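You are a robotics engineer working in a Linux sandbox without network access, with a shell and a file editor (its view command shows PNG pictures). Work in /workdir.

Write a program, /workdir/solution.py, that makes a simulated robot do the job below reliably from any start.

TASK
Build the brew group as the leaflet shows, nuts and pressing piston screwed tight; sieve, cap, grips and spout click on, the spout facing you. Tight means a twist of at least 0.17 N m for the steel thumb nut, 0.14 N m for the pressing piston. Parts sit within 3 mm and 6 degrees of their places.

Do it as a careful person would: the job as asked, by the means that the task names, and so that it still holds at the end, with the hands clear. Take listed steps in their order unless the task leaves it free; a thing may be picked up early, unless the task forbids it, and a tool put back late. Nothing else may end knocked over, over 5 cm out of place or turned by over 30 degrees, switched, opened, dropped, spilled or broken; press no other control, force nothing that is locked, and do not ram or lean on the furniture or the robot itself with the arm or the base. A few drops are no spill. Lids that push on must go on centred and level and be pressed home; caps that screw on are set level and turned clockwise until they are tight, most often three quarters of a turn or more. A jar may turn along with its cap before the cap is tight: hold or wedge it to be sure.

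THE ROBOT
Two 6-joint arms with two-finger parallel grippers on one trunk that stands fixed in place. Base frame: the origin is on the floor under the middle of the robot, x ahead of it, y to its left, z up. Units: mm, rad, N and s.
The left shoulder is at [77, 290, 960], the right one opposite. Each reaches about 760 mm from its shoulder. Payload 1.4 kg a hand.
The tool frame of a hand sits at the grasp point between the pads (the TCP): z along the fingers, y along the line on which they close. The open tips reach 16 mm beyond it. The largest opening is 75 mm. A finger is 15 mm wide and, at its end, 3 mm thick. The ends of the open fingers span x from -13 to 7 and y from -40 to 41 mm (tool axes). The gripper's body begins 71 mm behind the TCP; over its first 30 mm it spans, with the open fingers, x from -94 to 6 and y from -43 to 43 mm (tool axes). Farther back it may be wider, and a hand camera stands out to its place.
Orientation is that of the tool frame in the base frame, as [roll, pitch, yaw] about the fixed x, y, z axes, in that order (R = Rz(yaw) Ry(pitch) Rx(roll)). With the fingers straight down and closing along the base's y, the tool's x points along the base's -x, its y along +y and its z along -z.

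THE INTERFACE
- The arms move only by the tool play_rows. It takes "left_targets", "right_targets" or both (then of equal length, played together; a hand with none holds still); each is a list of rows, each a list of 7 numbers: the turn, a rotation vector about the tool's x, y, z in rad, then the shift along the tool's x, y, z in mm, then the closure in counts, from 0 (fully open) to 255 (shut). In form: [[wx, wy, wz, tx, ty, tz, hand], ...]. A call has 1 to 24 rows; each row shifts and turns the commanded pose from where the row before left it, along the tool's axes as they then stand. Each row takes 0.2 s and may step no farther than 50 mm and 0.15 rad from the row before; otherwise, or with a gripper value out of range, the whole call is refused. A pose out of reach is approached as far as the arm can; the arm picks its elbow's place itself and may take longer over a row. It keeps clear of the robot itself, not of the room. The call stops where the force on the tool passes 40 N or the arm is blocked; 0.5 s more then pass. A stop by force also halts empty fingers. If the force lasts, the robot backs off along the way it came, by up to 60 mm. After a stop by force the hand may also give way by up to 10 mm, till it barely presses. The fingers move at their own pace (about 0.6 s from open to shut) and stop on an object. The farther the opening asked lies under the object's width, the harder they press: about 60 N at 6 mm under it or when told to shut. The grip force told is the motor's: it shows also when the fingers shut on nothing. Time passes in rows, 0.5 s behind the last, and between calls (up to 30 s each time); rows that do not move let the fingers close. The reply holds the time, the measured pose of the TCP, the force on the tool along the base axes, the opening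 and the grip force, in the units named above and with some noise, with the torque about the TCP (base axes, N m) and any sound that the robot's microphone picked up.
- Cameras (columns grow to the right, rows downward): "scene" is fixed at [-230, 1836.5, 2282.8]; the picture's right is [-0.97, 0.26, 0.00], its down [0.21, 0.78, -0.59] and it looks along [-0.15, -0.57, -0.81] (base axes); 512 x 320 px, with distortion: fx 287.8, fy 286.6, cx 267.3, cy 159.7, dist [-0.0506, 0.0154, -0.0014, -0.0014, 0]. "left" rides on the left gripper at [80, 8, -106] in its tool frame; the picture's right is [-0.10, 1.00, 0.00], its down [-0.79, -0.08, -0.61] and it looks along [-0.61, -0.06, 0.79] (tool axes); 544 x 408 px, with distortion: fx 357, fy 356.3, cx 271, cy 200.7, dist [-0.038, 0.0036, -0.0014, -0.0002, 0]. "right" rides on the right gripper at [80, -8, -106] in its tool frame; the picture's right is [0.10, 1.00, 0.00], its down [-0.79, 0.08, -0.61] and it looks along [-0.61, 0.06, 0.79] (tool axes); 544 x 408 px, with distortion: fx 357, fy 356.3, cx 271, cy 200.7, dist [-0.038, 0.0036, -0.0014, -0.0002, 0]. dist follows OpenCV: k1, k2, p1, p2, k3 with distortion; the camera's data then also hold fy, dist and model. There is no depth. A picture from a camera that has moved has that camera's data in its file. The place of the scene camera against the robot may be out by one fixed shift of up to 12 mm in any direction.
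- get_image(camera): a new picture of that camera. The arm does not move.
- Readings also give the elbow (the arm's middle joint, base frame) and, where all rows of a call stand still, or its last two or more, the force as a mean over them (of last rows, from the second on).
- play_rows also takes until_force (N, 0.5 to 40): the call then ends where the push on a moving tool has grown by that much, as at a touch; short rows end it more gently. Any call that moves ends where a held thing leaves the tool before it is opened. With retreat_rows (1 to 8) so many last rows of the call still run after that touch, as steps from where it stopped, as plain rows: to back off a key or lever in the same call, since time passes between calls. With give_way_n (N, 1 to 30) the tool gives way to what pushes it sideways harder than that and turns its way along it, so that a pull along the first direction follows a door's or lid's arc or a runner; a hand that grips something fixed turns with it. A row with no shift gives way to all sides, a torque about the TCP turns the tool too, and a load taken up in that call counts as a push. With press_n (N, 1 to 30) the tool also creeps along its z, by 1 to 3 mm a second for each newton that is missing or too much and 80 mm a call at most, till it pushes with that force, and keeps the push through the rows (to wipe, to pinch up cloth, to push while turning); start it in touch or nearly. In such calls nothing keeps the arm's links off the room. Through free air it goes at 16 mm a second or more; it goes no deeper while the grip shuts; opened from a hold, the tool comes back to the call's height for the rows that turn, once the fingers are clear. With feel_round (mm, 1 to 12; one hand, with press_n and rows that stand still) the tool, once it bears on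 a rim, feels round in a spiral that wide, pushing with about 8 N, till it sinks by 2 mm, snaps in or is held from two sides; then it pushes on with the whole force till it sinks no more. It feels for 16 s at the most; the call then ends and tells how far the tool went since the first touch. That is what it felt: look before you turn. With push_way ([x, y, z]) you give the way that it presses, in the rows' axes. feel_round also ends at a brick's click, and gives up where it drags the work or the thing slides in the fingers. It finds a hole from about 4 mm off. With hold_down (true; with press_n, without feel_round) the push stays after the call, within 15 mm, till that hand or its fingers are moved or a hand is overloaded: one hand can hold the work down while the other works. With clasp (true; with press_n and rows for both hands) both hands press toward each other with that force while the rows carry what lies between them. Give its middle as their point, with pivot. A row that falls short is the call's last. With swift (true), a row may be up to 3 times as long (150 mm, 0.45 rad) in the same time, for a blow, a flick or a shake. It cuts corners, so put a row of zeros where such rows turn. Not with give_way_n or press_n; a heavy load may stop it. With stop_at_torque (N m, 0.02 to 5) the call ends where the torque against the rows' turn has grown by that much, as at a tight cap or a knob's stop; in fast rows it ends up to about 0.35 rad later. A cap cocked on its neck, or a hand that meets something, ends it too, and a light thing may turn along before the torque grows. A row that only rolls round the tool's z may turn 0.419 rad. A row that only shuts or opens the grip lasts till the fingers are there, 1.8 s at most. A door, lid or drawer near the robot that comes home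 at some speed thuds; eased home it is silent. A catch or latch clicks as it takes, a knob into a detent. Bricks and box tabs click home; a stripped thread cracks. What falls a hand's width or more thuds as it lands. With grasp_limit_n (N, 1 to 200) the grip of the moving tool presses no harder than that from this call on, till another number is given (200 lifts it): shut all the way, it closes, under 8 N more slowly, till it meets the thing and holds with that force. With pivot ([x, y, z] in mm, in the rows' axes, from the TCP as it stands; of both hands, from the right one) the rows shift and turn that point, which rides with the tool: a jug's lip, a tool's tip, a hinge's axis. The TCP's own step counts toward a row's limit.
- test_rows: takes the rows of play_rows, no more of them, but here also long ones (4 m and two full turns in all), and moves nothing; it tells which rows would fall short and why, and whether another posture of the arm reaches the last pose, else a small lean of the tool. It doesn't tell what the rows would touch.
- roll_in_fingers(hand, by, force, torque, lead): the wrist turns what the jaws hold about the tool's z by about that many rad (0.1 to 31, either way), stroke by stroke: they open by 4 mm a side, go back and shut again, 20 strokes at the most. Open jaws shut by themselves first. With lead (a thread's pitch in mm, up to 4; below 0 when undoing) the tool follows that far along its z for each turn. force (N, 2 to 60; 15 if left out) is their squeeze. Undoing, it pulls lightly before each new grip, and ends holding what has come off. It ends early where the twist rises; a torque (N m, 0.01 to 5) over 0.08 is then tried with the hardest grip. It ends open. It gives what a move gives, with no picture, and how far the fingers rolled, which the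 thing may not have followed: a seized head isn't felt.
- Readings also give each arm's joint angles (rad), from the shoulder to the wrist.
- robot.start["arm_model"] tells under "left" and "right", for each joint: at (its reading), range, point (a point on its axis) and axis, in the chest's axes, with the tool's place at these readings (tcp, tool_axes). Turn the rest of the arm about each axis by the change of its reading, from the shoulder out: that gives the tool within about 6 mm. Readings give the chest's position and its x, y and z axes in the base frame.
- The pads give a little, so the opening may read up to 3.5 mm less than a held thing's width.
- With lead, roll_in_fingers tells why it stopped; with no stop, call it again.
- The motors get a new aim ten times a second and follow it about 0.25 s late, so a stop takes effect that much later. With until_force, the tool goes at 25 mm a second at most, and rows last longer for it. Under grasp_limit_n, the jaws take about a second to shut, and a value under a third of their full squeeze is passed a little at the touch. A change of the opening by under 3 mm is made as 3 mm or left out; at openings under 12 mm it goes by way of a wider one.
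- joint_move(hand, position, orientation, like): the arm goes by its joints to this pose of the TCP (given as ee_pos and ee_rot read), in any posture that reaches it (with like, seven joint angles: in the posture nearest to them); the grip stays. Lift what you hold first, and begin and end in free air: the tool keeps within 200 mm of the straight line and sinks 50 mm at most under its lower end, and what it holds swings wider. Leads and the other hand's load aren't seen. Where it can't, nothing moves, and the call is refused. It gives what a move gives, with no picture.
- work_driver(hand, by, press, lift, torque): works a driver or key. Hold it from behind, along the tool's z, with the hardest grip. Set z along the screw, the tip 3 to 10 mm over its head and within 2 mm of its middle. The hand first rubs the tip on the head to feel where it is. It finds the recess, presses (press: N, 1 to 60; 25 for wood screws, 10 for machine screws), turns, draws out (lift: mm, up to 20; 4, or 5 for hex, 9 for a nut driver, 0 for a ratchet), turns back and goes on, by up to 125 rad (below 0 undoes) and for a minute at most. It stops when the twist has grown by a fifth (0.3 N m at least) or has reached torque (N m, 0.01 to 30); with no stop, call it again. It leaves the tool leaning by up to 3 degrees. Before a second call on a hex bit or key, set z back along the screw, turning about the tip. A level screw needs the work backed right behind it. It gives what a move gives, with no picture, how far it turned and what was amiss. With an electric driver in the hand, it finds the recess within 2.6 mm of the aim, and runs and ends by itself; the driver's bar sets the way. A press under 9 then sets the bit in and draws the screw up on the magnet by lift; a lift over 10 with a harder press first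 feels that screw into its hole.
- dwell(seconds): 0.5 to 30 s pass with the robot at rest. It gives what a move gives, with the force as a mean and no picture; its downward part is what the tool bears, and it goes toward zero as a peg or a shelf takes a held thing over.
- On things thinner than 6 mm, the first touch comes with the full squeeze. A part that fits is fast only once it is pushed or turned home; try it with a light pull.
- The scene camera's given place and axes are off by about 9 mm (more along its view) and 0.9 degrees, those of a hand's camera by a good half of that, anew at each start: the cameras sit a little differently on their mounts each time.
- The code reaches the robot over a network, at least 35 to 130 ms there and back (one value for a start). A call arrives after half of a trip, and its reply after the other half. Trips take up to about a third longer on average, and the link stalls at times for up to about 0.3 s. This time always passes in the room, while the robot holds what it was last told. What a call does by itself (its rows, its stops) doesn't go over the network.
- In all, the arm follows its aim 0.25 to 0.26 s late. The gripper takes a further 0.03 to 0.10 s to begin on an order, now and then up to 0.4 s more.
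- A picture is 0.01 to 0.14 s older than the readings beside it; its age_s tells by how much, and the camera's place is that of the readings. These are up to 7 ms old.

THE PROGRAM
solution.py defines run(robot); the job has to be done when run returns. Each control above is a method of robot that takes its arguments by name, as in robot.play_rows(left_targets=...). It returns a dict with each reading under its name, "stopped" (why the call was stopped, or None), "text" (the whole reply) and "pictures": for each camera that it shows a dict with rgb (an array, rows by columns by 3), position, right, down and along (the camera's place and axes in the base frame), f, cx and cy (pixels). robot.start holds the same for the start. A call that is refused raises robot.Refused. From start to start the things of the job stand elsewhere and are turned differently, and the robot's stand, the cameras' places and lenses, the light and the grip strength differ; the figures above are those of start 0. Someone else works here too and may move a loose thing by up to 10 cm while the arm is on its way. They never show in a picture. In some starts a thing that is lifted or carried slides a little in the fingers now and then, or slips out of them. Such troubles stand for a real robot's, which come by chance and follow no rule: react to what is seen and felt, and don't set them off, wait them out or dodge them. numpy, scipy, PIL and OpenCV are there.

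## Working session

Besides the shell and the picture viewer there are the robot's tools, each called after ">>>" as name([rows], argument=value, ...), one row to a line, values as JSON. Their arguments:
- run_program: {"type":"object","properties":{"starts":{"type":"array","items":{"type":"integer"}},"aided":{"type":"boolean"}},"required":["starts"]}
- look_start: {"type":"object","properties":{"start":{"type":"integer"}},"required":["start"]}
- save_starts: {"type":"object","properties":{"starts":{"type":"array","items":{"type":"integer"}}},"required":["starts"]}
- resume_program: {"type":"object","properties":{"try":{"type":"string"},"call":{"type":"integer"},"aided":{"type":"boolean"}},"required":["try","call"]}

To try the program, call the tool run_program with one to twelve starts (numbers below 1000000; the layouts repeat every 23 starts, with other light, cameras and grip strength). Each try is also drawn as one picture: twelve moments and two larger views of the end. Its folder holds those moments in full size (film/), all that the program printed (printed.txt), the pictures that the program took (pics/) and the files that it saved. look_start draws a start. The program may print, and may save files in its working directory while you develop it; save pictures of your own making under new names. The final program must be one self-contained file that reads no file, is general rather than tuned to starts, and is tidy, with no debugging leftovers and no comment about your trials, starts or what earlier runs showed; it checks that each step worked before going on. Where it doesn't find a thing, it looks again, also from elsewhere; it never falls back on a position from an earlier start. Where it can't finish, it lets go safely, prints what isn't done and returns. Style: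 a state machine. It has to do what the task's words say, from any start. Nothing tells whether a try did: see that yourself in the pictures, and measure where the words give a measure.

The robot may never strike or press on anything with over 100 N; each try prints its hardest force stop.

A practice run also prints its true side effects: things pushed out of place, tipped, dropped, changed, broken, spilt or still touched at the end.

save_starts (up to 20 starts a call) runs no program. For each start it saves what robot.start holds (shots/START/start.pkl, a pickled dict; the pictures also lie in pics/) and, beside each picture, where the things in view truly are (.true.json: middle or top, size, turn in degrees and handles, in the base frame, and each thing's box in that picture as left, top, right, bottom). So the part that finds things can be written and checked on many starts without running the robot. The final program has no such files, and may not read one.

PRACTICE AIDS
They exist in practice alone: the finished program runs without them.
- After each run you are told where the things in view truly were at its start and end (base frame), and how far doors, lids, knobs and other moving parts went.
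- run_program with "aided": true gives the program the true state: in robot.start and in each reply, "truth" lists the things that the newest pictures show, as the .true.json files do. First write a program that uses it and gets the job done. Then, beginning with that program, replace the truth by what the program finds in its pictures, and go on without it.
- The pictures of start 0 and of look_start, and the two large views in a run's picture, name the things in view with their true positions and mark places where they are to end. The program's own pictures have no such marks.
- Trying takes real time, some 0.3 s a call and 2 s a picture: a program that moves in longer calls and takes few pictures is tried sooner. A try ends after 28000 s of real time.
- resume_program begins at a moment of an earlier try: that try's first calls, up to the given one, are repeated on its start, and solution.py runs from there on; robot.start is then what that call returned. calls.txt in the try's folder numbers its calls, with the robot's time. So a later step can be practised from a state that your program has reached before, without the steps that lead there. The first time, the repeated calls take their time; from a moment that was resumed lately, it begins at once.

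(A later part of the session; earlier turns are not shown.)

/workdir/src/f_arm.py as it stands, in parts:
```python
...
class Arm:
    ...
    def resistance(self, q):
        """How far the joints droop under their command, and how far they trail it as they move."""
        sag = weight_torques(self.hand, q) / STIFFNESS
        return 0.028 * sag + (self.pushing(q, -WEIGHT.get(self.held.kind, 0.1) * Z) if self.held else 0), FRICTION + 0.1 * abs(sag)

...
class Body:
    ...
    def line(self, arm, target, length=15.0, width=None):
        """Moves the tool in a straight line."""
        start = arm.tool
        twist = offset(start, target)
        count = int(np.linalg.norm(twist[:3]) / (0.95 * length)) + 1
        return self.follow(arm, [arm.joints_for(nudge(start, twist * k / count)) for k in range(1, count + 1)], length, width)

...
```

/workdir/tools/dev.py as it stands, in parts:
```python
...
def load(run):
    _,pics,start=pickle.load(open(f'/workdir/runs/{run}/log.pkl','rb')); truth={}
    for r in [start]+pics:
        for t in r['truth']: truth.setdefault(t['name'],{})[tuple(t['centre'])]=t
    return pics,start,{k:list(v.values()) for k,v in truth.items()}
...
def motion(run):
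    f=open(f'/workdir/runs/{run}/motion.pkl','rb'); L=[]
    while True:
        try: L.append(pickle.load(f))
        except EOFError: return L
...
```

```bash
cd /workdir; cat tools/o.sh; for s in 16 1 10 17; do echo "##### $s"; grep -v "settle\|  found" runs/018_start$s/out.txt | tail -32 | cut -c1-230; done
```

```text
#!/bin/bash
# usage: o.sh run [from-call] [n lines]
awk -v a=${2:-43} '($1+0>=a || $1 !~ /^[0-9]+$/)' /workdir/runs/$1/out.txt | grep -v "settle\|^  File\|^    [a-z~^(]\|^   *[~^]\|Traceback\|== choose\|== release\|== place_base" | sed 's/, / /g; s/   */ /g' | cut -c1-200 | head -${3:-200}
##### 16
  91   drag right [-9.0, 0.0, 0.0] [-6.9, 1.2, -0.0] [385.5, -0.4] -91.1 11.3
  93 == place_base ejector piston cpu 43 wall 371 pics 25 t 222
 100   drag left [-8.7, 2.3, 0.0] [-7.1, 1.1, -0.0] [381.7, -1.2] -87.8 9.4
 102 == place_base ejector piston cpu 45 wall 401 pics 26 t 246
 104 == choose ejector piston cpu 45 wall 405 pics 27 t 248
 104 == fetch ejector piston cpu 45 wall 405 pics 27 t 248
 108   plan seat 1.0 left pick20 put20 w30+20 [385.  -1. 756.]
 110   take ejector piston left 0.67 [0.13, -0.04, 0.52]
 114   shut 28.3 29.5 1.6 [-0.93, 0.13, 0.62, 0.27, -0.22, 0.23]
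 115 == fit ejector piston cpu 47 wall 433 pics 30 t 270
 120   scores [0.7, 0.47] hand [0.4, -2.0, 1.3, -0.2, -0.5, -0.0] shift [[-0.1, 0.1, -1.0], [0.6, -1.5, -1.0]]
 125   enter 0.46 [2.0, -1.1, 5.3, 0.2, -1.2, -0.1] [0.09, 0.31, -0.26, 0.7, -0.58, -0.1]
 126   push 4 2.5 [-0.4, -0.1, 22.0, 0.4, -0.5, -0.2]
 130   scores [0.7, 0.47] hand [0.1, -0.8, 0.2, -1.1, -0.2, -0.0] shift [[-0.3, 0.8, -1.4], [0.3, -1.3, -1.2]]
 134   enter 0.56 [1.0, -0.9, 4.6, -0.7, 0.1, 0.4] [0.3, -0.1, 3.2, -0.5, 0.2, 0.3]
 135   push 4 2.5 [-0.8, -2.5, 25.9, -1.0, 0.2, -0.2]
 139   scores [0.7, 0.51] hand [0.11, 0.31, -0.08, 0.55, -0.1, 0.04] shift [[0.1, 1.3, -1.6], [0.0, -1.1, -1.5]]
 145   enter 0.04 [0.4, -0.4, 1.2, -0.7, 0.1, 0.2] [0.23, 0.39, 0.44, -0.56, 0.06, 0.24]
 146   push 4 2.5 [2.4, -5.7, 25.1, -1.6, -0.6, -0.1]
 150   scores [0.7, 0.46] hand [-0.48, -0.45, 0.05, -0.55, 0.61, -0.04] shift [[-0.4, 1.1, -1.6], [0.4, -1.2, -1.1]]
 157   enter 0.55 [1.5, -1.3, 3.4, -0.5, -0.4, -0.0] [1.0, -0.5, 2.1, -0.3, -0.4, -0.1]
 158   push 4 2.5 [1.1, -5.8, 25.4, -1.1, -0.8, -0.6]
Traceback (most recent call last):
  File "/workdir/src/z_dev.py", line 69, in dev_run
    try: (hook or Job.run)(job)
         ~~~~~~~~~~~~~~~~~^^^^^
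  File "/workdir/src/n_job.py", line 16, in run
    self.state = getattr(self, self.state)()
                 ~~~~~~~~~~~~~~~~~~~~~~~~~^^
  File "/workdir/src/n_job.py", line 89, in fit
    raise Trouble("the %s does not go in" % step.kind)
<run_path>.Trouble: the ejector piston does not go in
##### 1
   0 == survey ejector piston cpu 1 wall 0 pics 0 t 0
Traceback (most recent call last):
  File "/workdir/src/z_dev.py", line 69, in dev_run
    try: (hook or Job.run)(job)
         ~~~~~~~~~~~~~~~~~^^^^^
  File "/workdir/src/n_job.py", line 16, in run
    self.state = getattr(self, self.state)()
                 ~~~~~~~~~~~~~~~~~~~~~~~~~^^
  File "/workdir/src/n_job.py", line 20, in survey
    worker.find_parts(worker.take_stock(), self.steps)
                      ~~~~~~~~~~~~~~~~~^^
  File "/workdir/src/m_worker.py", line 97, in take_stock
    self.base = self.base or Thing("base", self.find_base(shots))
                                           ~~~~~~~~~~~~~~^^^^^^^
  File "/workdir/src/m_worker.py", line 105, in find_base
    raise Trouble("the base was not found")
<run_path>.Trouble: the base was not found
##### 10
 108   drag right [-24.2, -14.0, 0.0] [-21.1, -12.2, 0.0] [386.7, -1.6] -94.5 12.6
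 110 == place_base ejector piston cpu 43 wall 443 pics 26 t 277
 117   drag left [-9.0, 0.0, 0.0] [-7.4, -0.8, -0.0] [380.8, -0.0] -90.0 12.2
 119 == place_base ejector piston cpu 44 wall 472 pics 27 t 301
 121 == choose side frame cpu 45 wall 476 pics 28 t 304
 121 == fetch side frame cpu 45 wall 476 pics 28 t 304
 121   plan seat 1.0 left pick30 put30 w6+20 [381. -58. 755.]
 123   take side frame left 0.78 [-0.4, 1.9, -0.1]
 129   shut 5.1 5.8 0.46 [1.5, 1.0, 1.0, 0.2, 0.4, -0.1]
 130 == fit side frame cpu 45 wall 496 pics 29 t 318
 135   scores [0.7, 0.74] hand [-0.7, -0.6, 2.3, -1.1, 0.5, -0.0] shift [[0.19, -0.58, 0.23], [-0.25, -0.88, -0.96]]
 140   enter 0.28 [-1.3, -1.0, 4.8, -0.4, -0.1, -0.2] [-1.1, -1.3, 4.4, -0.4, -0.1, -0.2]
 141   push 4 2.5 [2.2, -1.6, 26.0, -0.4, -0.5, 0.2]
 145   scores [0.7, 0.72] hand [0.05, -0.14, 0.33, -0.13, 0.02, 0.02] shift [[0.0, 0.3, -0.8], [-0.3, -0.8, -1.2]]
 149   enter 0.61 [-2.4, -1.6, 5.8, -0.1, 0.7, 0.0] [-2.2, -2.5, 5.2, -0.1, 0.7, 0.1]
 150   push 4 2.5 [2.5, 1.0, 26.3, 0.2, -0.3, -0.0]
 154   scores [0.71, 0.73] hand [0.01, 0.15, 0.01, -0.0, 0.01, -0.01] shift [[0.02, 0.03, -0.68], [-0.38, -0.4, -0.93]]
 161   enter 0.39 [-2.8, -2.3, 8.5, -0.1, 0.6, 0.2] [-0.4, -0.38, 0.97, 0.47, -0.26, 0.03]
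 162   push 4 2.5 [2.5, 1.3, 22.8, 0.5, -0.9, 0.1]
 166   scores [0.69, 0.72] hand [0.0, -0.26, 0.13, -0.07, 0.01, 0.05] shift [[0.3, 0.7, -0.7], [-0.5, -0.7, -1.2]]
 173   enter 0.33 [-1.0, -0.9, 2.6, 0.4, 0.4, 0.2] [-1.1, -1.4, 2.6, 0.4, 0.3, 0.1]
 174   push 4 2.5 [1.1, -0.4, 25.3, 0.4, -0.2, 0.4]
Traceback (most recent call last):
  File "/workdir/src/z_dev.py", line 69, in dev_run
    try: (hook or Job.run)(job)
         ~~~~~~~~~~~~~~~~~^^^^^
  File "/workdir/src/n_job.py", line 16, in run
    self.state = getattr(self, self.state)()
                 ~~~~~~~~~~~~~~~~~~~~~~~~~^^
  File "/workdir/src/n_job.py", line 89, in fit
    raise Trouble("the %s does not go in" % step.kind)
<run_path>.Trouble: the side frame does not go in
##### 17
  97   drag left [-3.5, 2.0, 0.0] [-2.8, 2.2, 0.0] [375.8, 99.5] -91.6 10.2
  99 == place_base ejector piston cpu 35 wall 392 pics 25 t 240
 101 == choose locking pin cpu 35 wall 396 pics 26 t 243
 101 == fetch locking pin cpu 35 wall 396 pics 26 t 243
 105   plan seat 1.3 left pick47 put42 w14+20 [393.  93. 766.]
 107   take locking pin left 0.7 [2.0, 1.1, 2.3]
 112   shut 19.2 13.9 1.5 [-2.1, -0.2, 0.8, -0.1, -0.3, 0.3]
 114 == fetch locking pin cpu 37 wall 429 pics 29 t 265
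 118   plan seat 1.4 left pick46 put42 w14+20 [393.  93. 766.]
 120   take locking pin left 0.59 [2.1, 1.4, 1.7]
 127   shut 19.2 13.9 1.9 [-0.8, -0.7, 1.1, 0.1, -0.0, -0.1]
 129 == fetch locking pin cpu 39 wall 467 pics 32 t 289
 133   plan seat 1.0 left pick42 put42 w14+20 [393.  93. 766.]
 135   take locking pin left 0.8 [0.4, 0.2, 3.1]
 139   shut 12.2 13.9 1.1 [1.3, -1.1, 0.1, 0.2, 0.4, -0.2]
 140 == fit locking pin cpu 40 wall 495 pics 35 t 308
 141    ! left 310.2 None ["left hand out of reach, approached as far as the arm can: row 6 (row 6: the arm would meet the robot's body; short by 10.0 mm and 0.0 rad)"]
Traceback (most recent call last):
  File "/workdir/src/z_dev.py", line 69, in dev_run
    try: (hook or Job.run)(job)
         ~~~~~~~~~~~~~~~~~^^^^^
  File "/workdir/src/n_job.py", line 16, in run
    self.state = getattr(self, self.state)()
                 ~~~~~~~~~~~~~~~~~~~~~~~~~^^
  File "/workdir/src/n_job.py", line 85, in fit
    seat = worker.present(arm, step, spin)
  File "/workdir/src/m_worker.py", line 309, in present
    self.travel(arm, arm.joints_for(pose(8 * Z + self.seat_of(step)[:3, 2] * [16, 16, 4]) @ tool))
    ~~~~~~~~~~~^^^^^^^^^^^^^^^^^^^^^^^^^^^^^^^^^^^^^^^^^^^^^^^^^^^^^^^^^^^^^^^^^^^^^^^^^^^^^^^^^^^
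  File "/workdir/src/m_worker.py", line 45, in travel
    raise Trouble("the %s arm was held up" % arm.hand)
<run_path>.Trouble: the left arm was held up
```

```bash
cd /workdir; cat src/c1_gripper.py src/c2_parts.py
```

```text
# ---------------------------------------------------------------- the gripper's shape (tool frame)

HANDS = ("left", "right")
SIDE = {"left": 1, "right": -1}
OTHER = {"left": "right", "right": "left"}
WIDEST = 75.0
TIP = 15.3
FINGER_LEVELS = (  # z, back x, front x, inner y, outer y; y counts from the face of the tip
    (TIP, -5.75, 6.5, 0.0, 2.73), (-11.4, -30.9, 6.3, 1.0, 7.53), (-42.0, -56.0, 6.05, 2.3, 20.4),
    (-54.2, -94.0, 5.95, 2.8, 25.55), (-61.9, -94.0, 5.9, 3.1, 24.75))


def finger_solid(hand, side):
    """One finger with its slide, as it stands when the gripper is shut."""
    slices = [[(x, side * y, level[0]) for x in level[1:3] for y in level[3:]] for level in FINGER_LEVELS]
    slide = box((-44, 6) if side == SIDE[hand] else (-94, -44), (-35.5 * side, 24 * side), (-78, -62.5))
    return Solid([Hull(a + b) for a, b in zip(slices, slices[1:])] + [slide], spacing=2.5, grain=4.0)


def nominal_mount(hand):
    s = SIDE[hand]
    axes = np.c_[[-0.098 * s, 0.995, 0], [-0.787, -0.0775 * s, -0.612], [-0.609, -0.06 * s, 0.791]]
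    return pose([79.5, 7.8 * s, -106.5], Rotation.from_matrix(axes).as_matrix())


def finger_outline(hand, width):
    """Points and tangents along the fingers' outline as the hand's own camera sees it."""
    outer = [np.array([front, y, z]) for z, _, front, _, y in FINGER_LEVELS]
    back = np.array([(-5.75, -0.07, TIP), (-27.15, 0.85, -7), (-41.73, 1.62, -26), (-55.95, 2.28, -42)])
    lip, root = np.array([6.5, -0.07, TIP]), outer[4]
    both = [(outer[0], outer[1], 14), (outer[1], outer[3], 30), (lip, outer[0], 2), (lip, back[0], 6),
            (back[0], back[1], 16), (back[1], back[2], 14)]
    with_slide = [((5.9, -15, -63.07), (5.9, -28, -63.07), 14), ((3, -35.4, -65), (3, -35.4, -70), 5)]
    plain = [(outer[3], root, 6), (back[2], back[3], 10), (root, root - 14 * X, 12), (root - 19 * Y, root - 3 * Y, 12)]
    rows = []
    for side in (1, -1):
        for a, b, count in both + (with_slide if side == SIDE[hand] else plain):
            way = np.subtract(b, a)
            rows += [np.array([a + (0.08 + 0.84 * s) * way + width / 2 * Y, unit(way)]) * [1, side, 1]
                     for s in spread(count, 1)]
    return np.array(rows).transpose(1, 0, 2)


FINGERS = {(hand, side): finger_solid(hand, side) for hand in HANDS for side in (1, -1)}
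PALM = Solid([box((-87, -1), (-48, 48), (-92, -74)), rod(31, -205, -92, shift(-44))], spacing=6.0, grain=9.0)
CAMERA_ARM = Solid([box((-14, 80), (-12, 12), (-124, -110)), box((70, 108), (-22, 22), (-136, -98))], spacing=6.0, grain=9.0)
HAND_BALLS = np.array([(-44, 0, -125, 45), (-44, 0, -75, 72), (-12, 0, -15, 48), (88, 0, -117, 35), (35, 0, -117, 25)], float)


# ---------------------------------------------------------------- the things' shapes
# Each stands on its origin as it does in the brew group; the label and the spout face -y.

TABLE = 740.0
BOARD_TOP = TABLE + 8
BOARD_HALF = np.array([145.0, 135.0])
ROD_X, ROD_TOP, FRAME_X, TAB_X = 40.0, 139.5, 56.3, 67.3
PIN_HOLE = np.array([6.0, -13.1, 26.3])


def base_solid():
    pieces = [box((-92, 92), (-62, 62), (0, 10.2)), box((-65.9, 65.9), (-32.15, 32.15), (10.2, 13.1)),
              box((-13.1, 13.1), (-13.1, 13.1), (13.1, 39.3))]
    for s in (1, -1):
        pieces += [rod(7.45, 13.1, 39.9, shift(s * ROD_X)),
                   Turned([(0, 39.9), (3.95, 39.9), (3.95, ROD_TOP - 2), (2.5, ROD_TOP), (0, ROD_TOP)], shift(s * ROD_X))]
        for t in (1, -1):
            walls = ((50, 62.6, 26.75, 29.4), (50, 52.7, 17.1, 26.75), (59.9, 62.6, 17.1, 26.75))
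            pieces += [box((s * x0, s * x1), (t * y0, t * y1), (13.1, 36)) for x0, x1, y0, y1 in walls]
    label = drawn([(-85.5, -59, 10.2), (-6.9, -59, 10.2), (-6.9, -45.7, 10.2), (-85.5, -45.7, 10.2)], Z, 2)
    solid = Solid(pieces, [label, mouth(39.3 * Z, Z, 6.2), mouth(PIN_HOLE, -Y, 2.6), mouth(PIN_HOLE * [1, -1, 1], Y, 2.6)], 2)
    return solid.without_foot()


def cylinder_solid():
    pieces = [Turned([(19.8, 0), (23.55, 0), (23.55, 38.6), (26, 38.6), (26, 43.1), (25.2, 43.9), (22.8, 43.9), (19.8, 40.8)])]
    for s in (1, -1):
        pieces += [tube(4.65, 7.95, 0, 19.6, shift(s * ROD_X)), box((s * 22, s * 34), (-2, 2), (0, 19.6))]
    return Solid(pieces)


def plate_solid():
    pieces = [tube(19.9, 22.6, 2.9, 10)]
    for s in (1, -1):
        pieces += [box((-58, 58), (s * 26, s * 28), (8, 11.5)), box((s * TAB_X - 2.7, s * TAB_X + 2.7), (-8, 8), (8, 14.5))]
    slab = box((-76, 76), (-28, 28), (3, 8))
    solid = Solid(pieces + [slab], [mouth([s * ROD_X, 0, 8], Z, 4.65) for s in (1, -1)], 1.6)
    solid.cloud = solid.cloud[np.hypot(solid.cloud[:, 0], solid.cloud[:, 1]) > 19.5]
    return solid


def grip_solid():
    head = Hull([(s * x, t * y, z) for s in (1, -1) for t in (1, -1)
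                 for x, y, z in ((6.9, 14.9, 8.6), (6.9, 14.9, 13.4), (5.7, 13.7, 14.6))])
    slot = drawn([(-3.2, -8.5, 0), (3.2, -8.5, 0), (3.2, 8.5, 0), (-3.2, 8.5, 0)], -Z, 1.0)
    return Solid([box((-7, 7), (-15, 15), (0, 8)), head], [slot])


BOARD = Solid([box(*np.c_[-BOARD_HALF, BOARD_HALF], (0, 8))], spacing=4.0, grain=40.0)
HOLDERS = {
    "parts board": Solid(
        [tube(6.5, 12, 8, 27, shift(-105, -95)), box((-81, -73), (-43, -27), (8, 12.6))]
        + [box((-122, -110), (y - 1.5, y + 1.5), (8, 11)) for y in (-43, -27)]
        + [box((-119, -91), (y - 14, y + 14), (8, 15)) for y in (30, 100)]
        + [rod(4, 8, 28, shift(-15, y)) for y in (25, 85)]
        + [box((72, 108), (y - 3, y + 3), (8, 30)) for y in (-76.5, -63.5, 13.5, 26.5)]),
    "fittings board": Solid([tube(6.5, 12, 8, 17, shift(-60, 100)), rod(4, 8, 15, shift(-65, -25))]
                            + [box((75, 135), (y - 4, y + 4), (8, 17)) for y in (-21, 91)]),
}
RACKED = {"piston ring": [shift(-105, 30, 15)], "sieve": [shift(-105, 100, 15)],
          "spring": [shift(-15, y, 8) for y in (25, 85)], "side frame": [standing(90, y, 8, np.pi / 2) for y in (-70, 20)]}
SOLIDS = {
    "base": base_solid(),
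    "parts board": BOARD,
    "fittings board": BOARD,
    "ejector piston": Solid([Turned([
        (0, 0), (4.9, 0), (5.85, 1), (5.85, 7.7), (2.65, 7.7), (2.65, 17.9), (5.85, 17.9), (5.85, 29.3), (18.8, 29.3),
        (18.8, 33.9), (14.75, 33.9), (14.75, 43.5), (13.3, 45), (0, 45)])]),
    "locking pin": Solid([Turned([
        (0, 0), (1.3, 0), (2.3, 1.2), (2.3, 30.2), (4.4, 30.2), (4.4, 41), (6.95, 41), (6.95, 59.2), (6, 60.2),
        (0, 60.2)])]),
    "piston ring": Solid([Turned([
        (16.2, 0), (18.5, 0), (19.5, 1), (19.5, 5), (18.5, 6), (16.2, 6), (15.3, 5), (15.3, 1)])]),
    "sieve": Solid([Turned([(0, 4.5), (15.2, 4.5), (15.2, 0), (18.9, 0), (18.9, 6), (18, 6.9), (0, 6.9)])]),
    "cylinder": cylinder_solid(),
    "spring": Solid([tube(4.9, 6.7, 0, 58)]),
    "side frame": Solid([box((-2.9, 2.9), (-25.9, 25.9), (0, 105.8))], spacing=1.6),
    "head plate": plate_solid(),
    "thumb nut": Solid([Turned([(4.25, 0), (8, 0), (8, 4.5), (12.3, 4.5), (12.3, 14.1), (11.5, 14.9), (4.25, 14.9)])]),
    "pressing piston": Solid([Turned([
        (0, 0), (18.1, 0), (19.1, 1), (19.1, 26), (23, 26), (23, 29.3), (13.6, 29.3), (13.6, 39.5), (13.9, 39.8),
        (13.9, 59.6), (6.35, 59.6), (6.35, 40), (0, 40)])]),
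    "plunger": Solid([Turned([(0, 0), (4.7, 0), (5.9, 1.2), (5.9, 28.7), (4.6, 30), (0, 30)])]),
    "cap": Solid([Turned([
        (0, 10), (6.2, 10), (6.2, 1.5), (7.5, 0), (11.95, 0), (11.95, 13.8), (10.5, 14.9), (3.9, 14.9), (3.9, 22.8),
        (2.9, 23.8), (0, 23.8)])]),
    "spout": Solid([Turned([(0, 9), (4.3, 9), (4.3, 0), (7.9, 0), (7.9, 17.5), (6.4, 19), (0, 19)]),
                    Turned([(0, 5), (4, 5), (4, 31.1), (3.2, 31.9), (0, 31.9)], shift(z=14.1) @ turn(X, np.pi / 2))]),
    "grip": grip_solid(),
}
PAINT = {"base": ("light", "dark"), "head plate": ("dark",), "cylinder": ("brown",), "side frame": ("light", "dark"),
         "pressing piston": ("light",), "ejector piston": ("light",), "sieve": ("light",), "spring": ("light",),
         "locking pin": ("green",), "piston ring": ("orange",), "thumb nut": ("light",), "cap": ("blue",),
         "grip": ("red",), "spout": ("dark",), "plunger": ("brass",)}
WEIGHT = {"side frame": 0.6, "head plate": 0.7, "cylinder": 0.4, "pressing piston": 0.6, "thumb nut": 0.3}
TWOFOLD = ("cylinder", "side frame", "head plate", "grip")
NOT_ROUND = TWOFOLD + ("base", "spout")
EITHER_WAY_UP = ("piston ring", "spring", "plunger", "side frame")


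def symmetries(kind, steps=24):
    """The turns about its own axis after which a part looks the same."""
    count = 2 if kind in TWOFOLD else 1 if kind in NOT_ROUND else steps
    return np.array([turn(Z, 2 * np.pi * k / count) for k in range(count)])


@functools.cache
def centre_of_mass(kind):
    solid = SOLIDS[kind]
    inner = np.random.default_rng(0).uniform(solid.middle - solid.half, solid.middle + solid.half, (6000, 3))
    return np.mean([apply(S, inner[solid.holds(inner)].mean(0)) for S in symmetries(kind)], 0)


def falls_back(kind, rest, tipped):
    """Whether a part that is tipped out of a rest sinks all the way back into it."""
    ups = unit(np.linspace(rest[2, :3], tipped[2, :3], 8))
    return (np.diff(((centre_of_mass(kind) - SOLIDS[kind].extremes) @ ups.T).max(0)) > 0).all()


@functools.cache
def rests(kind):
    """The ways a thing can lie on a level floor with its middle over the origin; upright comes first."""
    solid, centre, ups = SOLIDS[kind], centre_of_mass(kind), [Z]
    planes = ConvexHull(solid.extremes - centre).equations
    feet = -planes[:, :3] * planes[:, 3:]
    planes = planes[(feet @ planes[:, :3].T + planes[:, 3]).max(1) < 0.002]
    for up in -planes[np.argsort(-planes[:, 3]), :3] if kind != "base" else ():
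        same = symmetries(kind, 72)[:, :3, :3] @ up
        if kind in EITHER_WAY_UP:
            same = np.r_[same, same * [1, -1, -1]]
        if (same @ np.transpose(ups)).max() < np.cos(20 * DEG):
            ups.append(up)
    poses = [pose(R=swing(up, Z)) @ pose(-solid.middle) for up in ups]
    return [shift(z=-apply(T, solid.extremes)[:, 2].min()) @ T for T in poses]


class Thing:
    def __init__(self, kind, T):
        self.kind, self.solid, self.T = kind, SOLIDS[kind], T

    @property
    def middle(self):
        return apply(self.T, self.solid.middle)

    @property
    def cloud(self):
        return apply(self.T, self.solid.cloud)

    def shown(self, weight=1.0):
        return Shown(self.solid, [Link(self.T)], weight)
```

View /workdir/runs/018_start16/v0139.jpg

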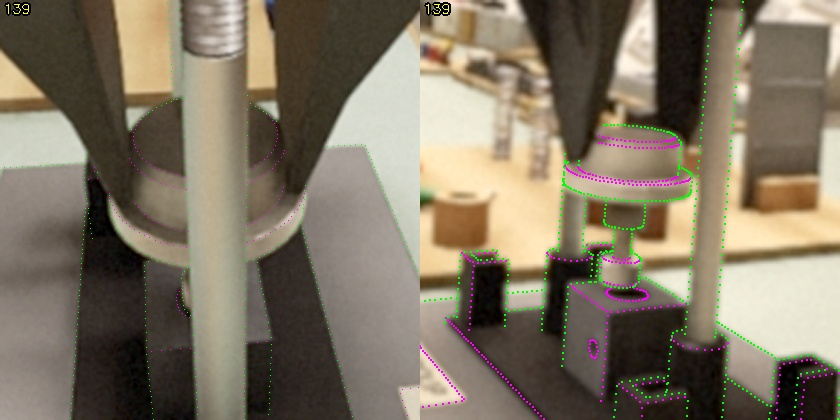

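View /workdir/runs/018_start10/v0154.jpg

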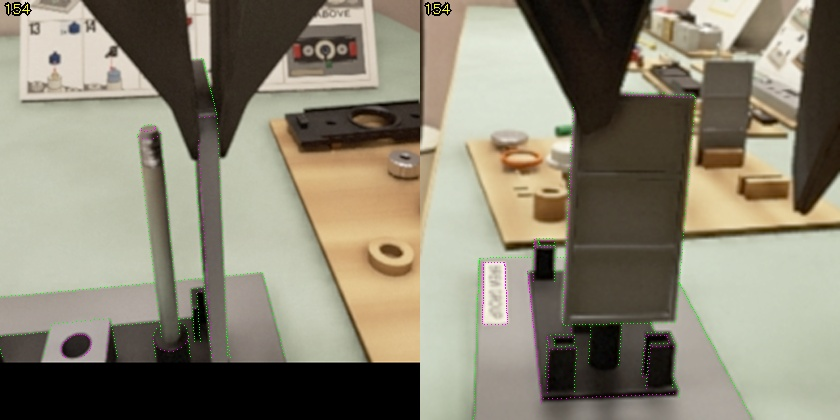

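```bash
cd /workdir; cat tools/dev.py; cat src/d_vision.py
```

```text
"""dev helpers: loads src/*.py into one namespace"""
import os
os.environ.setdefault('OMP_NUM_THREADS','1'); os.environ.setdefault('OPENBLAS_NUM_THREADS','1')
import glob,pickle,json,time,sys
for _f in sorted(glob.glob('/workdir/src/*.py')): exec(compile(open(_f).read(),_f,'exec'))
np.set_printoptions(suppress=True,linewidth=170,precision=2)
def camT(d): return pose(d['position'],Rotation.from_matrix(np.c_[d['right'],d['down'],d['along']]).as_matrix())
def toolT(s,h): return pose(s[h+'_ee_pos'],Rotation.from_euler('xyz',s[h+'_ee_rot']).as_matrix())
def overlay(view,sc=2,crop=None,items=None,gamma=0.7,pad=25,size=None,text=None):
    im=(255*(view.picture.rgb[...,::-1]/255.)**gamma).astype(np.uint8); P=[]
    for it in (items if items is not None else [i for i in view.shown if i.weight]):
        e=view.edges(it,3000)
        if len(e[0]): P.append((view.traced(it,e)[1],e[3]))
    x0,y0,x1,y1=0,0,544,408
    if crop is not None:
        c=view.picture.project(apply(inv(chained(view.camera))@chained(crop.links),crop.solid.extremes)).clip(0,[544,408])
        m=(c.min(0)+c.max(0))/2; r=int(max(np.ptp(c,axis=0))/2+pad); x0,y0=int(m[0]-r),int(m[1]-r); x1,y1=x0+2*r,y0+2*r
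        im=cv2.copyMakeBorder(im,400,400,400,400,0)[y0+400:y1+400,x0+400:x1+400]
        if size: sc=size/(2*r)
    im=cv2.resize(im,(round((x1-x0)*sc),round((y1-y0)*sc)),interpolation=cv2.INTER_CUBIC)
    for px,rim in P:
        for p,r in zip(((px-[x0,y0]+0.5)*sc).astype(int),rim):
            if 0<=p[0]<im.shape[1] and 0<=p[1]<im.shape[0]: im[p[1]:p[1]+1+(sc>2.5),p[0]:p[0]+1+(sc>2.5)]=(0,255,0) if r else (255,0,255)
    im=im[::-1,::-1].copy()
    if text: cv2.putText(im,text,(3,13),0,0.45,(0,0,0),3); cv2.putText(im,text,(3,13),0,0.45,(0,255,255),1)
    return im
def sheet(ims,cols,name='/workdir/pics/a.png'):
    ims=list(ims)
    while len(ims)%cols: ims.append(ims[0]*0)
    cv2.imwrite(name,np.vstack([np.hstack(ims[i:i+cols]) for i in range(0,len(ims),cols)]))
def load(run):
    _,pics,start=pickle.load(open(f'/workdir/runs/{run}/log.pkl','rb')); truth={}
    for r in [start]+pics:
        for t in r['truth']: truth.setdefault(t['name'],{})[tuple(t['centre'])]=t
    return pics,start,{k:list(v.values()) for k,v in truth.items()}
def truthT(t): return shift(*t['centre'][:2],t['foot_top_z'][0])@turn(Z,t['yaw']*DEG)
def coarse(view,link,reach=48,rolls=(-6,-4,-2,0,2,4,6),step=3):
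    """turn the camera link so that the edges match"""
    best=None; T0=link.T.copy(); E=[(it,view.edges(it,150)) for it in view.shown if it.weight]
    for r in rolls:
        link.T=T0@turn(Z,r*DEG)
        tr=[view.traced(it,e) for it,e in E if len(e[0])]
        if not tr: link.T=T0; return 0
        px=np.concatenate([t[1] for t in tr]); n=np.concatenate([t[2] for t in tr])
        s,sc=view.best_shift(px,n,reach,step)
        if best is None or sc>best[0]:
            a,b=view.picture.rays([px.mean(0),px.mean(0)+s]); best=sc,link.T@pose(R=swing(b,a))
    link.T=best[1]; return best[0]
def fit_params(build,P,free,views,items,rounds=(3,2,2,1.5,1.5,1.5),psig=1.0):
    """joint fit of shape parameters and links; items: Shown objects that use build(P)"""
    for reach in rounds:
        S=build(P)
        for it in items: it.solid=S
        Sp=[build({**P,k:P[k]+0.01}) for k in free]
        links={id(l):l for v in views for it in v.shown if it.weight for l in v.camera+it.links if l.information is not None}
        slots={k:slice(6*i,6*i+6) for i,k in enumerate(links)}; n=6*len(links); N=n+len(free)
        H=np.zeros((N,N)); g=np.zeros(N); H[n:,n:]=np.eye(len(free))/psig**2*5; tot=[]
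        for k,l in links.items(): H[slots[k],slots[k]]+=l.information; g[slots[k]]+=l.information@offset(l.T,l.prior)
        for v in views:
            for it in v.shown:
                if not it.weight: continue
                e=v.edges(it,2000)
                if len(e[0])<5: continue
                pts,px,nm=v.traced(it,e); miss,clear=v.picture.nearest_edges(px,nm,reach)
                flat=nm*v.picture.f/pts[:,2:]; C=chained(v.camera)
                pulls=np.c_[flat,-(flat*pts[:,:2]).sum(1)/pts[:,2]]@C[:3,:3].T; J=np.zeros((len(miss),N))
                for sg,ch in ((1,it.links),(-1,v.camera)):
                    for l,c in chain_columns(ch,apply(C,pts),pulls): J[:,slots[id(l)]]+=sg*c
                w=it.weight*clear**2/(1+(miss/(0.4*reach))**2)
                if any(it is i for i in items):
                    T=chained(it.links); eye=apply(inv(T),C[:3,3])
                    for k,s in enumerate(Sp):
                        allp=np.concatenate([s.creases[:,0]]+[pc.outline(rows,eye)[0] for pc,rows in s.flanks])
                        d,i=cKDTree(allp).query(e[0]); dp=(allp[i]-e[0])*(d<0.05)[:,None]/0.01
                        J[:,n+k]=((dp@T[:3,:3].T)*pulls).sum(1)
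                    tot.append((np.sum(w*miss**2),w.sum()))
                u=np.flatnonzero(abs(J).sum(0)); Ju=J[:,u]; H[np.ix_(u,u)]+=(Ju.T*w)@Ju; g[u]+=(Ju.T*w)@miss
        d=np.linalg.solve(H,g)
        for k,l in links.items(): l.T=nudge(l.T,d[slots[k]])
        for k,name in enumerate(free): P[name]+=d[n+k]
    sd=np.sqrt(np.diag(np.linalg.inv(H)))[n:]; tot=np.sum(tot,0)
    print('rms %.2f'%np.sqrt(tot[0]/tot[1]),', '.join(f'{k}={P[k]:.2f}'+('?' if s>0.2 else '') for k,s in zip(free,sd)))
    S=build(P)
    for it in items: it.solid=S
    return P
KIND={'brew group base':'base','coffee sieve':'sieve','brew cylinder':'cylinder','long spring':'spring','steel thumb nut':'thumb nut','valve plunger':'plunger','valve cap':'cap','coffee spout':'spout','release grip':'grip','brew group parts board':'parts board','brew group fittings board':'fittings board'}
def load_survey(run):
    L=pickle.load(open(f'/workdir/runs/{run}/S.pkl','rb')); st=pickle.load(open('/workdir/shots/0/start.pkl','rb'))
    arms={h:Arm(h,st) for h in HANDS}; shots=[]; truth={}
    for r in L:
        d=dict(r['pic']); d['rgb']=cv2.imdecode(d['rgb'],1); s=Shot(Picture(d),arms[r['hand']]); s.bent,s.width,s.tag=r['bent'],r['width'],r['tag']; shots.append(s)
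        for t in r['truth'] or []: truth[KIND.get(t['name'],t['name']),tuple(np.round(np.array(t['centre'])/4))]=t
    return list(arms.values()),shots,[(k[0],t) for k,t in truth.items()]
def calibrated(st):
    arms,shots,truth=load_survey(f'014_start{st}' if st<10 else f'015_start{st}'); A,B=pickle.load(open(f'/workdir/fitm/S{st}.pkl','rb'))
    for a,(e,m,t) in zip(arms,A): a.calibrate(e); a.mount,a.tint=m,t
    for s in shots: s.locate()
    return arms,[s for s in shots if s.tag=='s'],truth,[Thing(k,T) for k,T in zip(('parts board','fittings board','base'),B)]
def truth_thing(k,t):
    return Thing(k,standing(*t['centre'],t['yaw']*DEG)@turn(X,np.pi/2*(k=='locking pin'))@pose(-SOLIDS[k].middle))
def why(space,tool,width):
    """which things are close to the hand"""
    a=space.arm; q=a.rough_joints(tool); c,r=a.balls(q); o={}
    for (s,p),n in zip(a.shapes(width),('f+','f-','palm','cam')):
        o[n+':floor']=space.height(apply(tool@p,s.extremes)); o[n+':holder']=space.gap(s,tool@p,space.bench.holders)
        for t in space.bench.things: o[n+':'+t.kind[:6]+str(id(t))[-3:-1]]=space.gap(s,tool@p,t.cloud)
    o['trunk']=min((p.distance(c[7:])-r[7:]).min()-5 for p in TRUNK); o['wrist']=(space.tree.query(c[5:12])[0]-r[5:12]).min()-5; o['leeway']=leeway(q)*100
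    return {k:round(v) for k,v in o.items() if v<6}
def ck(run,n):
    import zlib,io
    Thing.__setstate__ = lambda s, d: s.__dict__.update(d, solid=SOLIDS[d['kind']])
    class U(pickle.Unpickler):
        def find_class(s,m,n): return globals()[n] if n in globals() and isinstance(globals()[n],type) else super().find_class(m,n)
    return U(io.BytesIO(zlib.decompress(open('/workdir/runs/%s/ck%04d.pkl'%(run,n),'rb').read()))).load()
def motion(run):
    f=open(f'/workdir/runs/{run}/motion.pkl','rb'); L=[]
    while True:
        try: L.append(pickle.load(f))
        except EOFError: return L
def run_shots(run,arms):
    """all hand pictures of a from-scratch run as Shots (with .n = call number)"""
    calls=[int(l.split()[0]) for l in open(f'/workdir/runs/{run}/calls.txt') if 'get_image' in l]
    files=[f for f in sorted(glob.glob(f'/workdir/runs/{run}/pics/*_[lr]*.png'),key=lambda f:int(f.split('/')[-1].split('_')[0])) if '/000_' not in f]
    st=pickle.load(open('/workdir/shots/0/start.pkl','rb')); A={h:Arm(h,st) for h in HANDS}; L=motion(run); k=0; shots=[]
    for n,f in zip(calls[-len(files):],files):
        while k<len(L) and L[k][0]<n:
            _,h,q0,a0,aims,q1=L[k][:6]; a=A[h]; a.q=q0; s=SIDE[h]
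            a.note({h+'_joint angles':[-s*q1[0],q1[1],0,q1[2],q1[3],s*q1[4]+np.pi/2,s*q1[5]],h+'_ee_pos':forward(h,q1)[:3,3],h+'_gripper_width':L[k][10] if len(L[k])>10 else 14},list(aims)); k+=1
        h=f.split('_')[-1][:-4]; d=json.load(open(f[:-3]+'json')); d['rgb']=cv2.imread(f)[...,::-1]
        s=Shot(Picture(d),A[h]); s.arm=arms[HANDS.index(h)]; s.n=n; s.locate(); shots.append(s)
    return shots
# ---------------------------------------------------------------- fitting solids to pictures

class Link:
    """One pose in a chain of poses. With a spread (six sigmas along its own axes, or a covariance) a fit may move it."""

    def __init__(self, T, spread=None):
        self.T, self.prior, self.information = T.copy(), T.copy(), None
        if spread is not None:
            spread = np.asarray(spread, float)
            self.information = np.diag(spread ** -2) if spread.ndim == 1 else np.linalg.inv(spread)
        self.covariance = None


def sigmas(length, degrees):
    return np.r_[np.broadcast_to(length, 3), np.broadcast_to(degrees, 3) * DEG]


def chained(links):
    T = np.eye(4)
    for link in links:
        T = T @ link.T
    return T


def doubled(normals):
    return np.c_[normals[:, 0] ** 2 - normals[:, 1] ** 2, 2 * normals[:, 0] * normals[:, 1]]


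class Picture:
    """A camera's picture with its lens."""

    def __init__(self, data):
        self.rgb = np.ascontiguousarray(data["rgb"])
        self.height, self.width = self.rgb.shape[:2]
        self.f = np.array([data["f"], data.get("fy", data["f"])])
        self.centre = np.array([data["cx"], data["cy"]])
        self.dist = np.array(data.get("dist", np.zeros(5)), float)
        self.smooth = cv2.GaussianBlur(self.rgb.astype(np.float32), (0, 0), 0.6)
        self.fields = {}

    def project(self, points):
        k1, k2, p1, p2, _ = self.dist
        x, y = np.moveaxis((points[..., :2] / points[..., 2:].clip(5)).clip(-1.6, 1.6), -1, 0)
        r = x * x + y * y
        gain = 1 + r * (k1 + r * k2)
        return np.stack([x * gain + 2 * p1 * x * y + p2 * (r + 2 * x * x),
                         y * gain + 2 * p2 * x * y + p1 * (r + 2 * y * y)], -1) * self.f + self.centre

    def rays(self, pixels):
        rays = np.c_[(np.reshape(pixels, (-1, 2)) - self.centre) / self.f, np.ones(np.size(pixels) // 2)]
        for _ in range(3):
            rays[:, :2] += (np.reshape(pixels, (-1, 2)) - self.project(100 * rays)) / self.f
        return rays

    def inside(self, pixels, margin=3):
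        return ((pixels > margin) & (pixels < [self.width - 1 - margin, self.height - 1 - margin])).all(-1)

    def sample(self, pixels, image=None):
        grid = np.asarray(pixels, np.float32).reshape(len(pixels), -1, 2)
        image = self.smooth if image is None else image
        values = cv2.remap(image, grid, None, cv2.INTER_LINEAR, borderMode=cv2.BORDER_REPLICATE)
        return values.reshape(np.shape(pixels)[:-1] + image.shape[2:])

    def field(self, blur):
        """Edge strength as a vector at twice the edge's angle, so that crossing edges cancel."""
        if not self.fields:
            gx, gy = cv2.Sobel(self.smooth, -1, 1, 0) / 8, cv2.Sobel(self.smooth, -1, 0, 1) / 8
            mean = np.full((1, 3), 1 / 3)
            xx, yy, xy, level = [cv2.transform(a, mean) for a in (gx * gx, gy * gy, gx * gy, self.smooth)]
            peak = cv2.dilate(xx + yy, np.ones((3, 3))) + (1.5 + 0.025 * level) ** 2
            self.fields[0] = np.dstack([xx - yy, 2 * xy]) / peak[..., None]
        if blur not in self.fields:
            self.fields[blur] = cv2.GaussianBlur(self.fields[0], (0, 0), blur)
        return self.fields[blur]

    def nearest_edges(self, pixels, normals, reach):
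        """For each pixel, how far along its normal the likeliest edge lies, and how clear that edge is (0 to 1)."""
        steps = np.arange(-reach - 1.5, reach + 1.6, 0.5)
        line = pixels[:, None] + steps[:, None] * normals[:, None]
        aside = (normals[:, ::-1] * [1, -1])[:, None]
        left, middle, right = [self.sample(line + s * aside) for s in (-1, 0, 1)]
        profile = (left + middle + right) / 3
        across = ((profile[:, 2:] - profile[:, :-2]) ** 2).mean(2)
        lengthwise = ((left - right)[:, 1:-1] ** 2).mean(2) / 4
        slope = np.sqrt(across)
        noise = (1.2 + 0.02 * profile[:, 1:-1].mean(2)) ** 2
        clear = (across / (across + 5 * lengthwise + noise))[:, 1:-1]
        before, here, after = slope[:, :-2], slope[:, 1:-1], slope[:, 2:]
        steps = steps[2:-2]
        worth = ((here >= before) & (here > after)) * clear * np.sqrt(here) * np.exp(-(steps / reach) ** 2)
        best = (np.arange(len(pixels)), worth.argmax(1))
        fine = 0.25 * (before - after)[best] / ((before - 2 * here + after)[best] - 1e-6)
        return steps[best[1]] + fine.clip(-0.5, 0.5), clear[best] * (worth[best] > 0)


class Shown:
    """A solid at the end of a chain of links. With no weight it only hides others."""

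    def __init__(self, solid, links, weight=1.0):
        self.solid, self.links, self.weight = solid, links, weight


class View:
    """A picture, the chain of links to its camera, and what it shows."""

    def __init__(self, picture, camera, shown=()):
        self.picture, self.camera, self.shown = picture, camera, list(shown)

    def hidden(self, points, but=None):
        """Which points (base frame) lie behind one of the shown solids."""
        eye, hidden = chained(self.camera)[:3, 3], np.zeros(len(points), bool)
        for other in self.shown:
            if other is not but:
                back = inv(chained(other.links))
                hidden |= other.solid.hides(apply(back, points), apply(back, eye))
        return hidden

    def edges(self, item, most=500):
        """The edge points of an item that this view sees, in the item's frame."""
        T = chained(item.links)
        to_camera = inv(chained(self.camera)) @ T
        edges = item.solid.edges(inv(to_camera)[:3, 3])
        ahead = apply(to_camera, edges[0])
        keep = np.flatnonzero((ahead[:, 2] > 20) & self.picture.inside(self.picture.project(ahead)))
        keep = keep[~self.hidden(apply(T, edges[0][keep] + 0.3 * edges[2][keep]), item)]
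        if len(keep) > most:
            keep = keep[np.linspace(0, len(keep) - 1, most).astype(int)]
        return [column[keep] for column in edges]

    def traced(self, item, edges):
        """Where edge points fall: in the camera's frame, as pixels, and their outward normals in the picture."""
        to_camera = inv(chained(self.camera)) @ chained(item.links)
        points = apply(to_camera, edges[0])
        pixels = self.picture.project(points)
        along, out = [self.picture.project(points + 0.05 * way @ to_camera[:3, :3].T) - pixels for way in edges[1:3]]
        normals = unit(along[:, ::-1] * [1, -1])
        return points, pixels, normals * np.where((normals * out).sum(1) < 0, -1, 1)[:, None]

    def best_shift(self, pixels, normals, reach, step=1):
        """The shift of a set of edge pixels that lays it best on the picture's edges, and its score."""
        span = np.arange(-(reach // step), reach // step + 1) * step
        shifts = np.stack(np.meshgrid(span, span), -1).reshape(-1, 2)
        field = self.picture.sample(shifts[:, None] + pixels, self.picture.field(0.8 * step))
        scores = field.reshape(len(shifts), -1) @ doubled(normals).ravel() / len(pixels)
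        return shifts[scores.argmax()], float(scores.max())

    def support(self, item, outline_only=True):
        """The share of an item's edge points that lie on an edge of the picture, and how many are in view."""
        edges = self.edges(item)
        if outline_only:
            edges = [column[edges[3]] for column in edges]
        if len(edges[0]) < 5:
            return 0.0, 0
        _, pixels, normals = self.traced(item, edges)
        miss, clear = self.picture.nearest_edges(pixels, normals, 2)
        return float(np.mean(clear * np.exp(-(miss / 1.2) ** 2))), len(miss)


def chain_columns(links, points, pulls):
    """For each movable link of a chain, how its twist moves the points along their pulls."""
    T = np.eye(4)
    for link in links:
        T = T @ link.T
        if link.information is not None:
            yield link, np.c_[pulls @ T[:3, :3], np.cross(points - T[:3, 3], pulls) @ T[:3, :3]]


def fit(views, reaches=(5, 3, 2, 1.5), most=400):
    """Moves the movable links until the edges of the shown solids lie on those of the pictures."""
    pairs = [(view, item) for view in views for item in view.shown if item.weight]
    links = {id(link): link for view, item in pairs for link in view.camera + item.links
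             if link.information is not None}
    slots = {key: slice(6 * k, 6 * k + 6) for k, key in enumerate(links)}
    size, edges = 6 * len(links), {}
    for round_, reach in enumerate(reaches):
        rows, misses, weights = [np.zeros((0, size))], [[]], [[]]
        for k, (view, item) in enumerate(pairs):
            if round_ % 2 == 0:
                edges[k] = view.edges(item, most)
            if len(edges[k][0]) < 5:
                continue
            points, pixels, normals = view.traced(item, edges[k])
            miss, clear = view.picture.nearest_edges(pixels, normals, reach)
            flat = normals * view.picture.f / points[:, 2:]
            camera = chained(view.camera)
            pulls = np.c_[flat, -(flat * points[:, :2]).sum(1) / points[:, 2]] @ camera[:3, :3].T
            J = np.zeros((len(miss), size))
            for sign, chain in ((1, item.links), (-1, view.camera)):
                for link, columns in chain_columns(chain, apply(camera, points), pulls):
                    J[:, slots[id(link)]] += sign * columns
            rows.append(J)
            misses.append(miss)
            weights.append(item.weight * clear ** 2 * np.where(edges[k][3], 1.0, 0.6))
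        J, miss, weight = np.concatenate(rows), np.concatenate(misses), np.concatenate(weights)
        prior, pull = np.zeros((size, size)), np.zeros(size)
        for key, link in links.items():
            prior[slots[key], slots[key]] = link.information
            pull[slots[key]] = link.information @ offset(link.T, link.prior)
        step = np.zeros(size)
        for scale in (0.6, 0.4, 0.3):
            weighted = J.T * (weight / (1 + ((miss - J @ step) / (scale * reach)) ** 2))
            normal = weighted @ J + prior
            step = np.linalg.solve(normal, weighted @ miss + pull)
        for key, link in links.items():
            link.T = nudge(link.T, step[slots[key]])
    covariance = np.linalg.inv(normal)
    for key, link in links.items():
        link.covariance = covariance[slots[key], slots[key]]
```

```bash
cd /workdir; python3 -c "import matplotlib; print(matplotlib.__version__)" 2>&1 | tail -1; cat > fitm/fr.py <<'E'
exec(open('/workdir/tools/dev.py').read())
st=pickle.load(open('/workdir/shots/0/start.pkl','rb')); A={h:Arm(h,st) for h in HANDS}
im=np.full((600,1200,3),255,np.uint8)
for run in ['018_start16','018_start10','018_start17','017_start16','017_start10','017_start17','017_start1']:
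    for r in motion(run):
        n,h,q0,a0,aims,q1,held,stack=r[:8]
        if not len(aims) or {'drag_base','push','put_down'}&set(stack): continue
        a=A[h]; d,f=a.resistance(q1); lag=(aims[-1]+d-q1); cmd=(aims[-1]+d-q0)
        mono=(np.diff(np.r_[[a0],aims],axis=0)*np.sign(cmd)>=-1e-4).all(0)
        for j in range(6):
            if not mono[j]: continue
            x=abs(cmd[j])/f[j]; y=(q1-q0)[j]*np.sign(cmd[j])/f[j]
            if x<4: cv2.circle(im,(int(j%3*400+x*100),int(j//3*300+280-y*90)),2 if 'enter' in stack else 1,(0,0,255) if 'enter' in stack else (255,0,0) if len(aims)==1 else (0,0,0),-1)
for j in range(6):
    o=np.array([j%3*400,j//3*300+280]); cv2.line(im,tuple(o+[100,0]),tuple(o+[400,-270]),(0,180,0)); cv2.line(im,tuple(o),tuple(o+[0,-280]),(150,150,150))
cv2.imwrite('pics/a.png',im)
E
python3 fitm/fr.py
```

```text
ModuleNotFoundError: No module named 'matplotlib'
```

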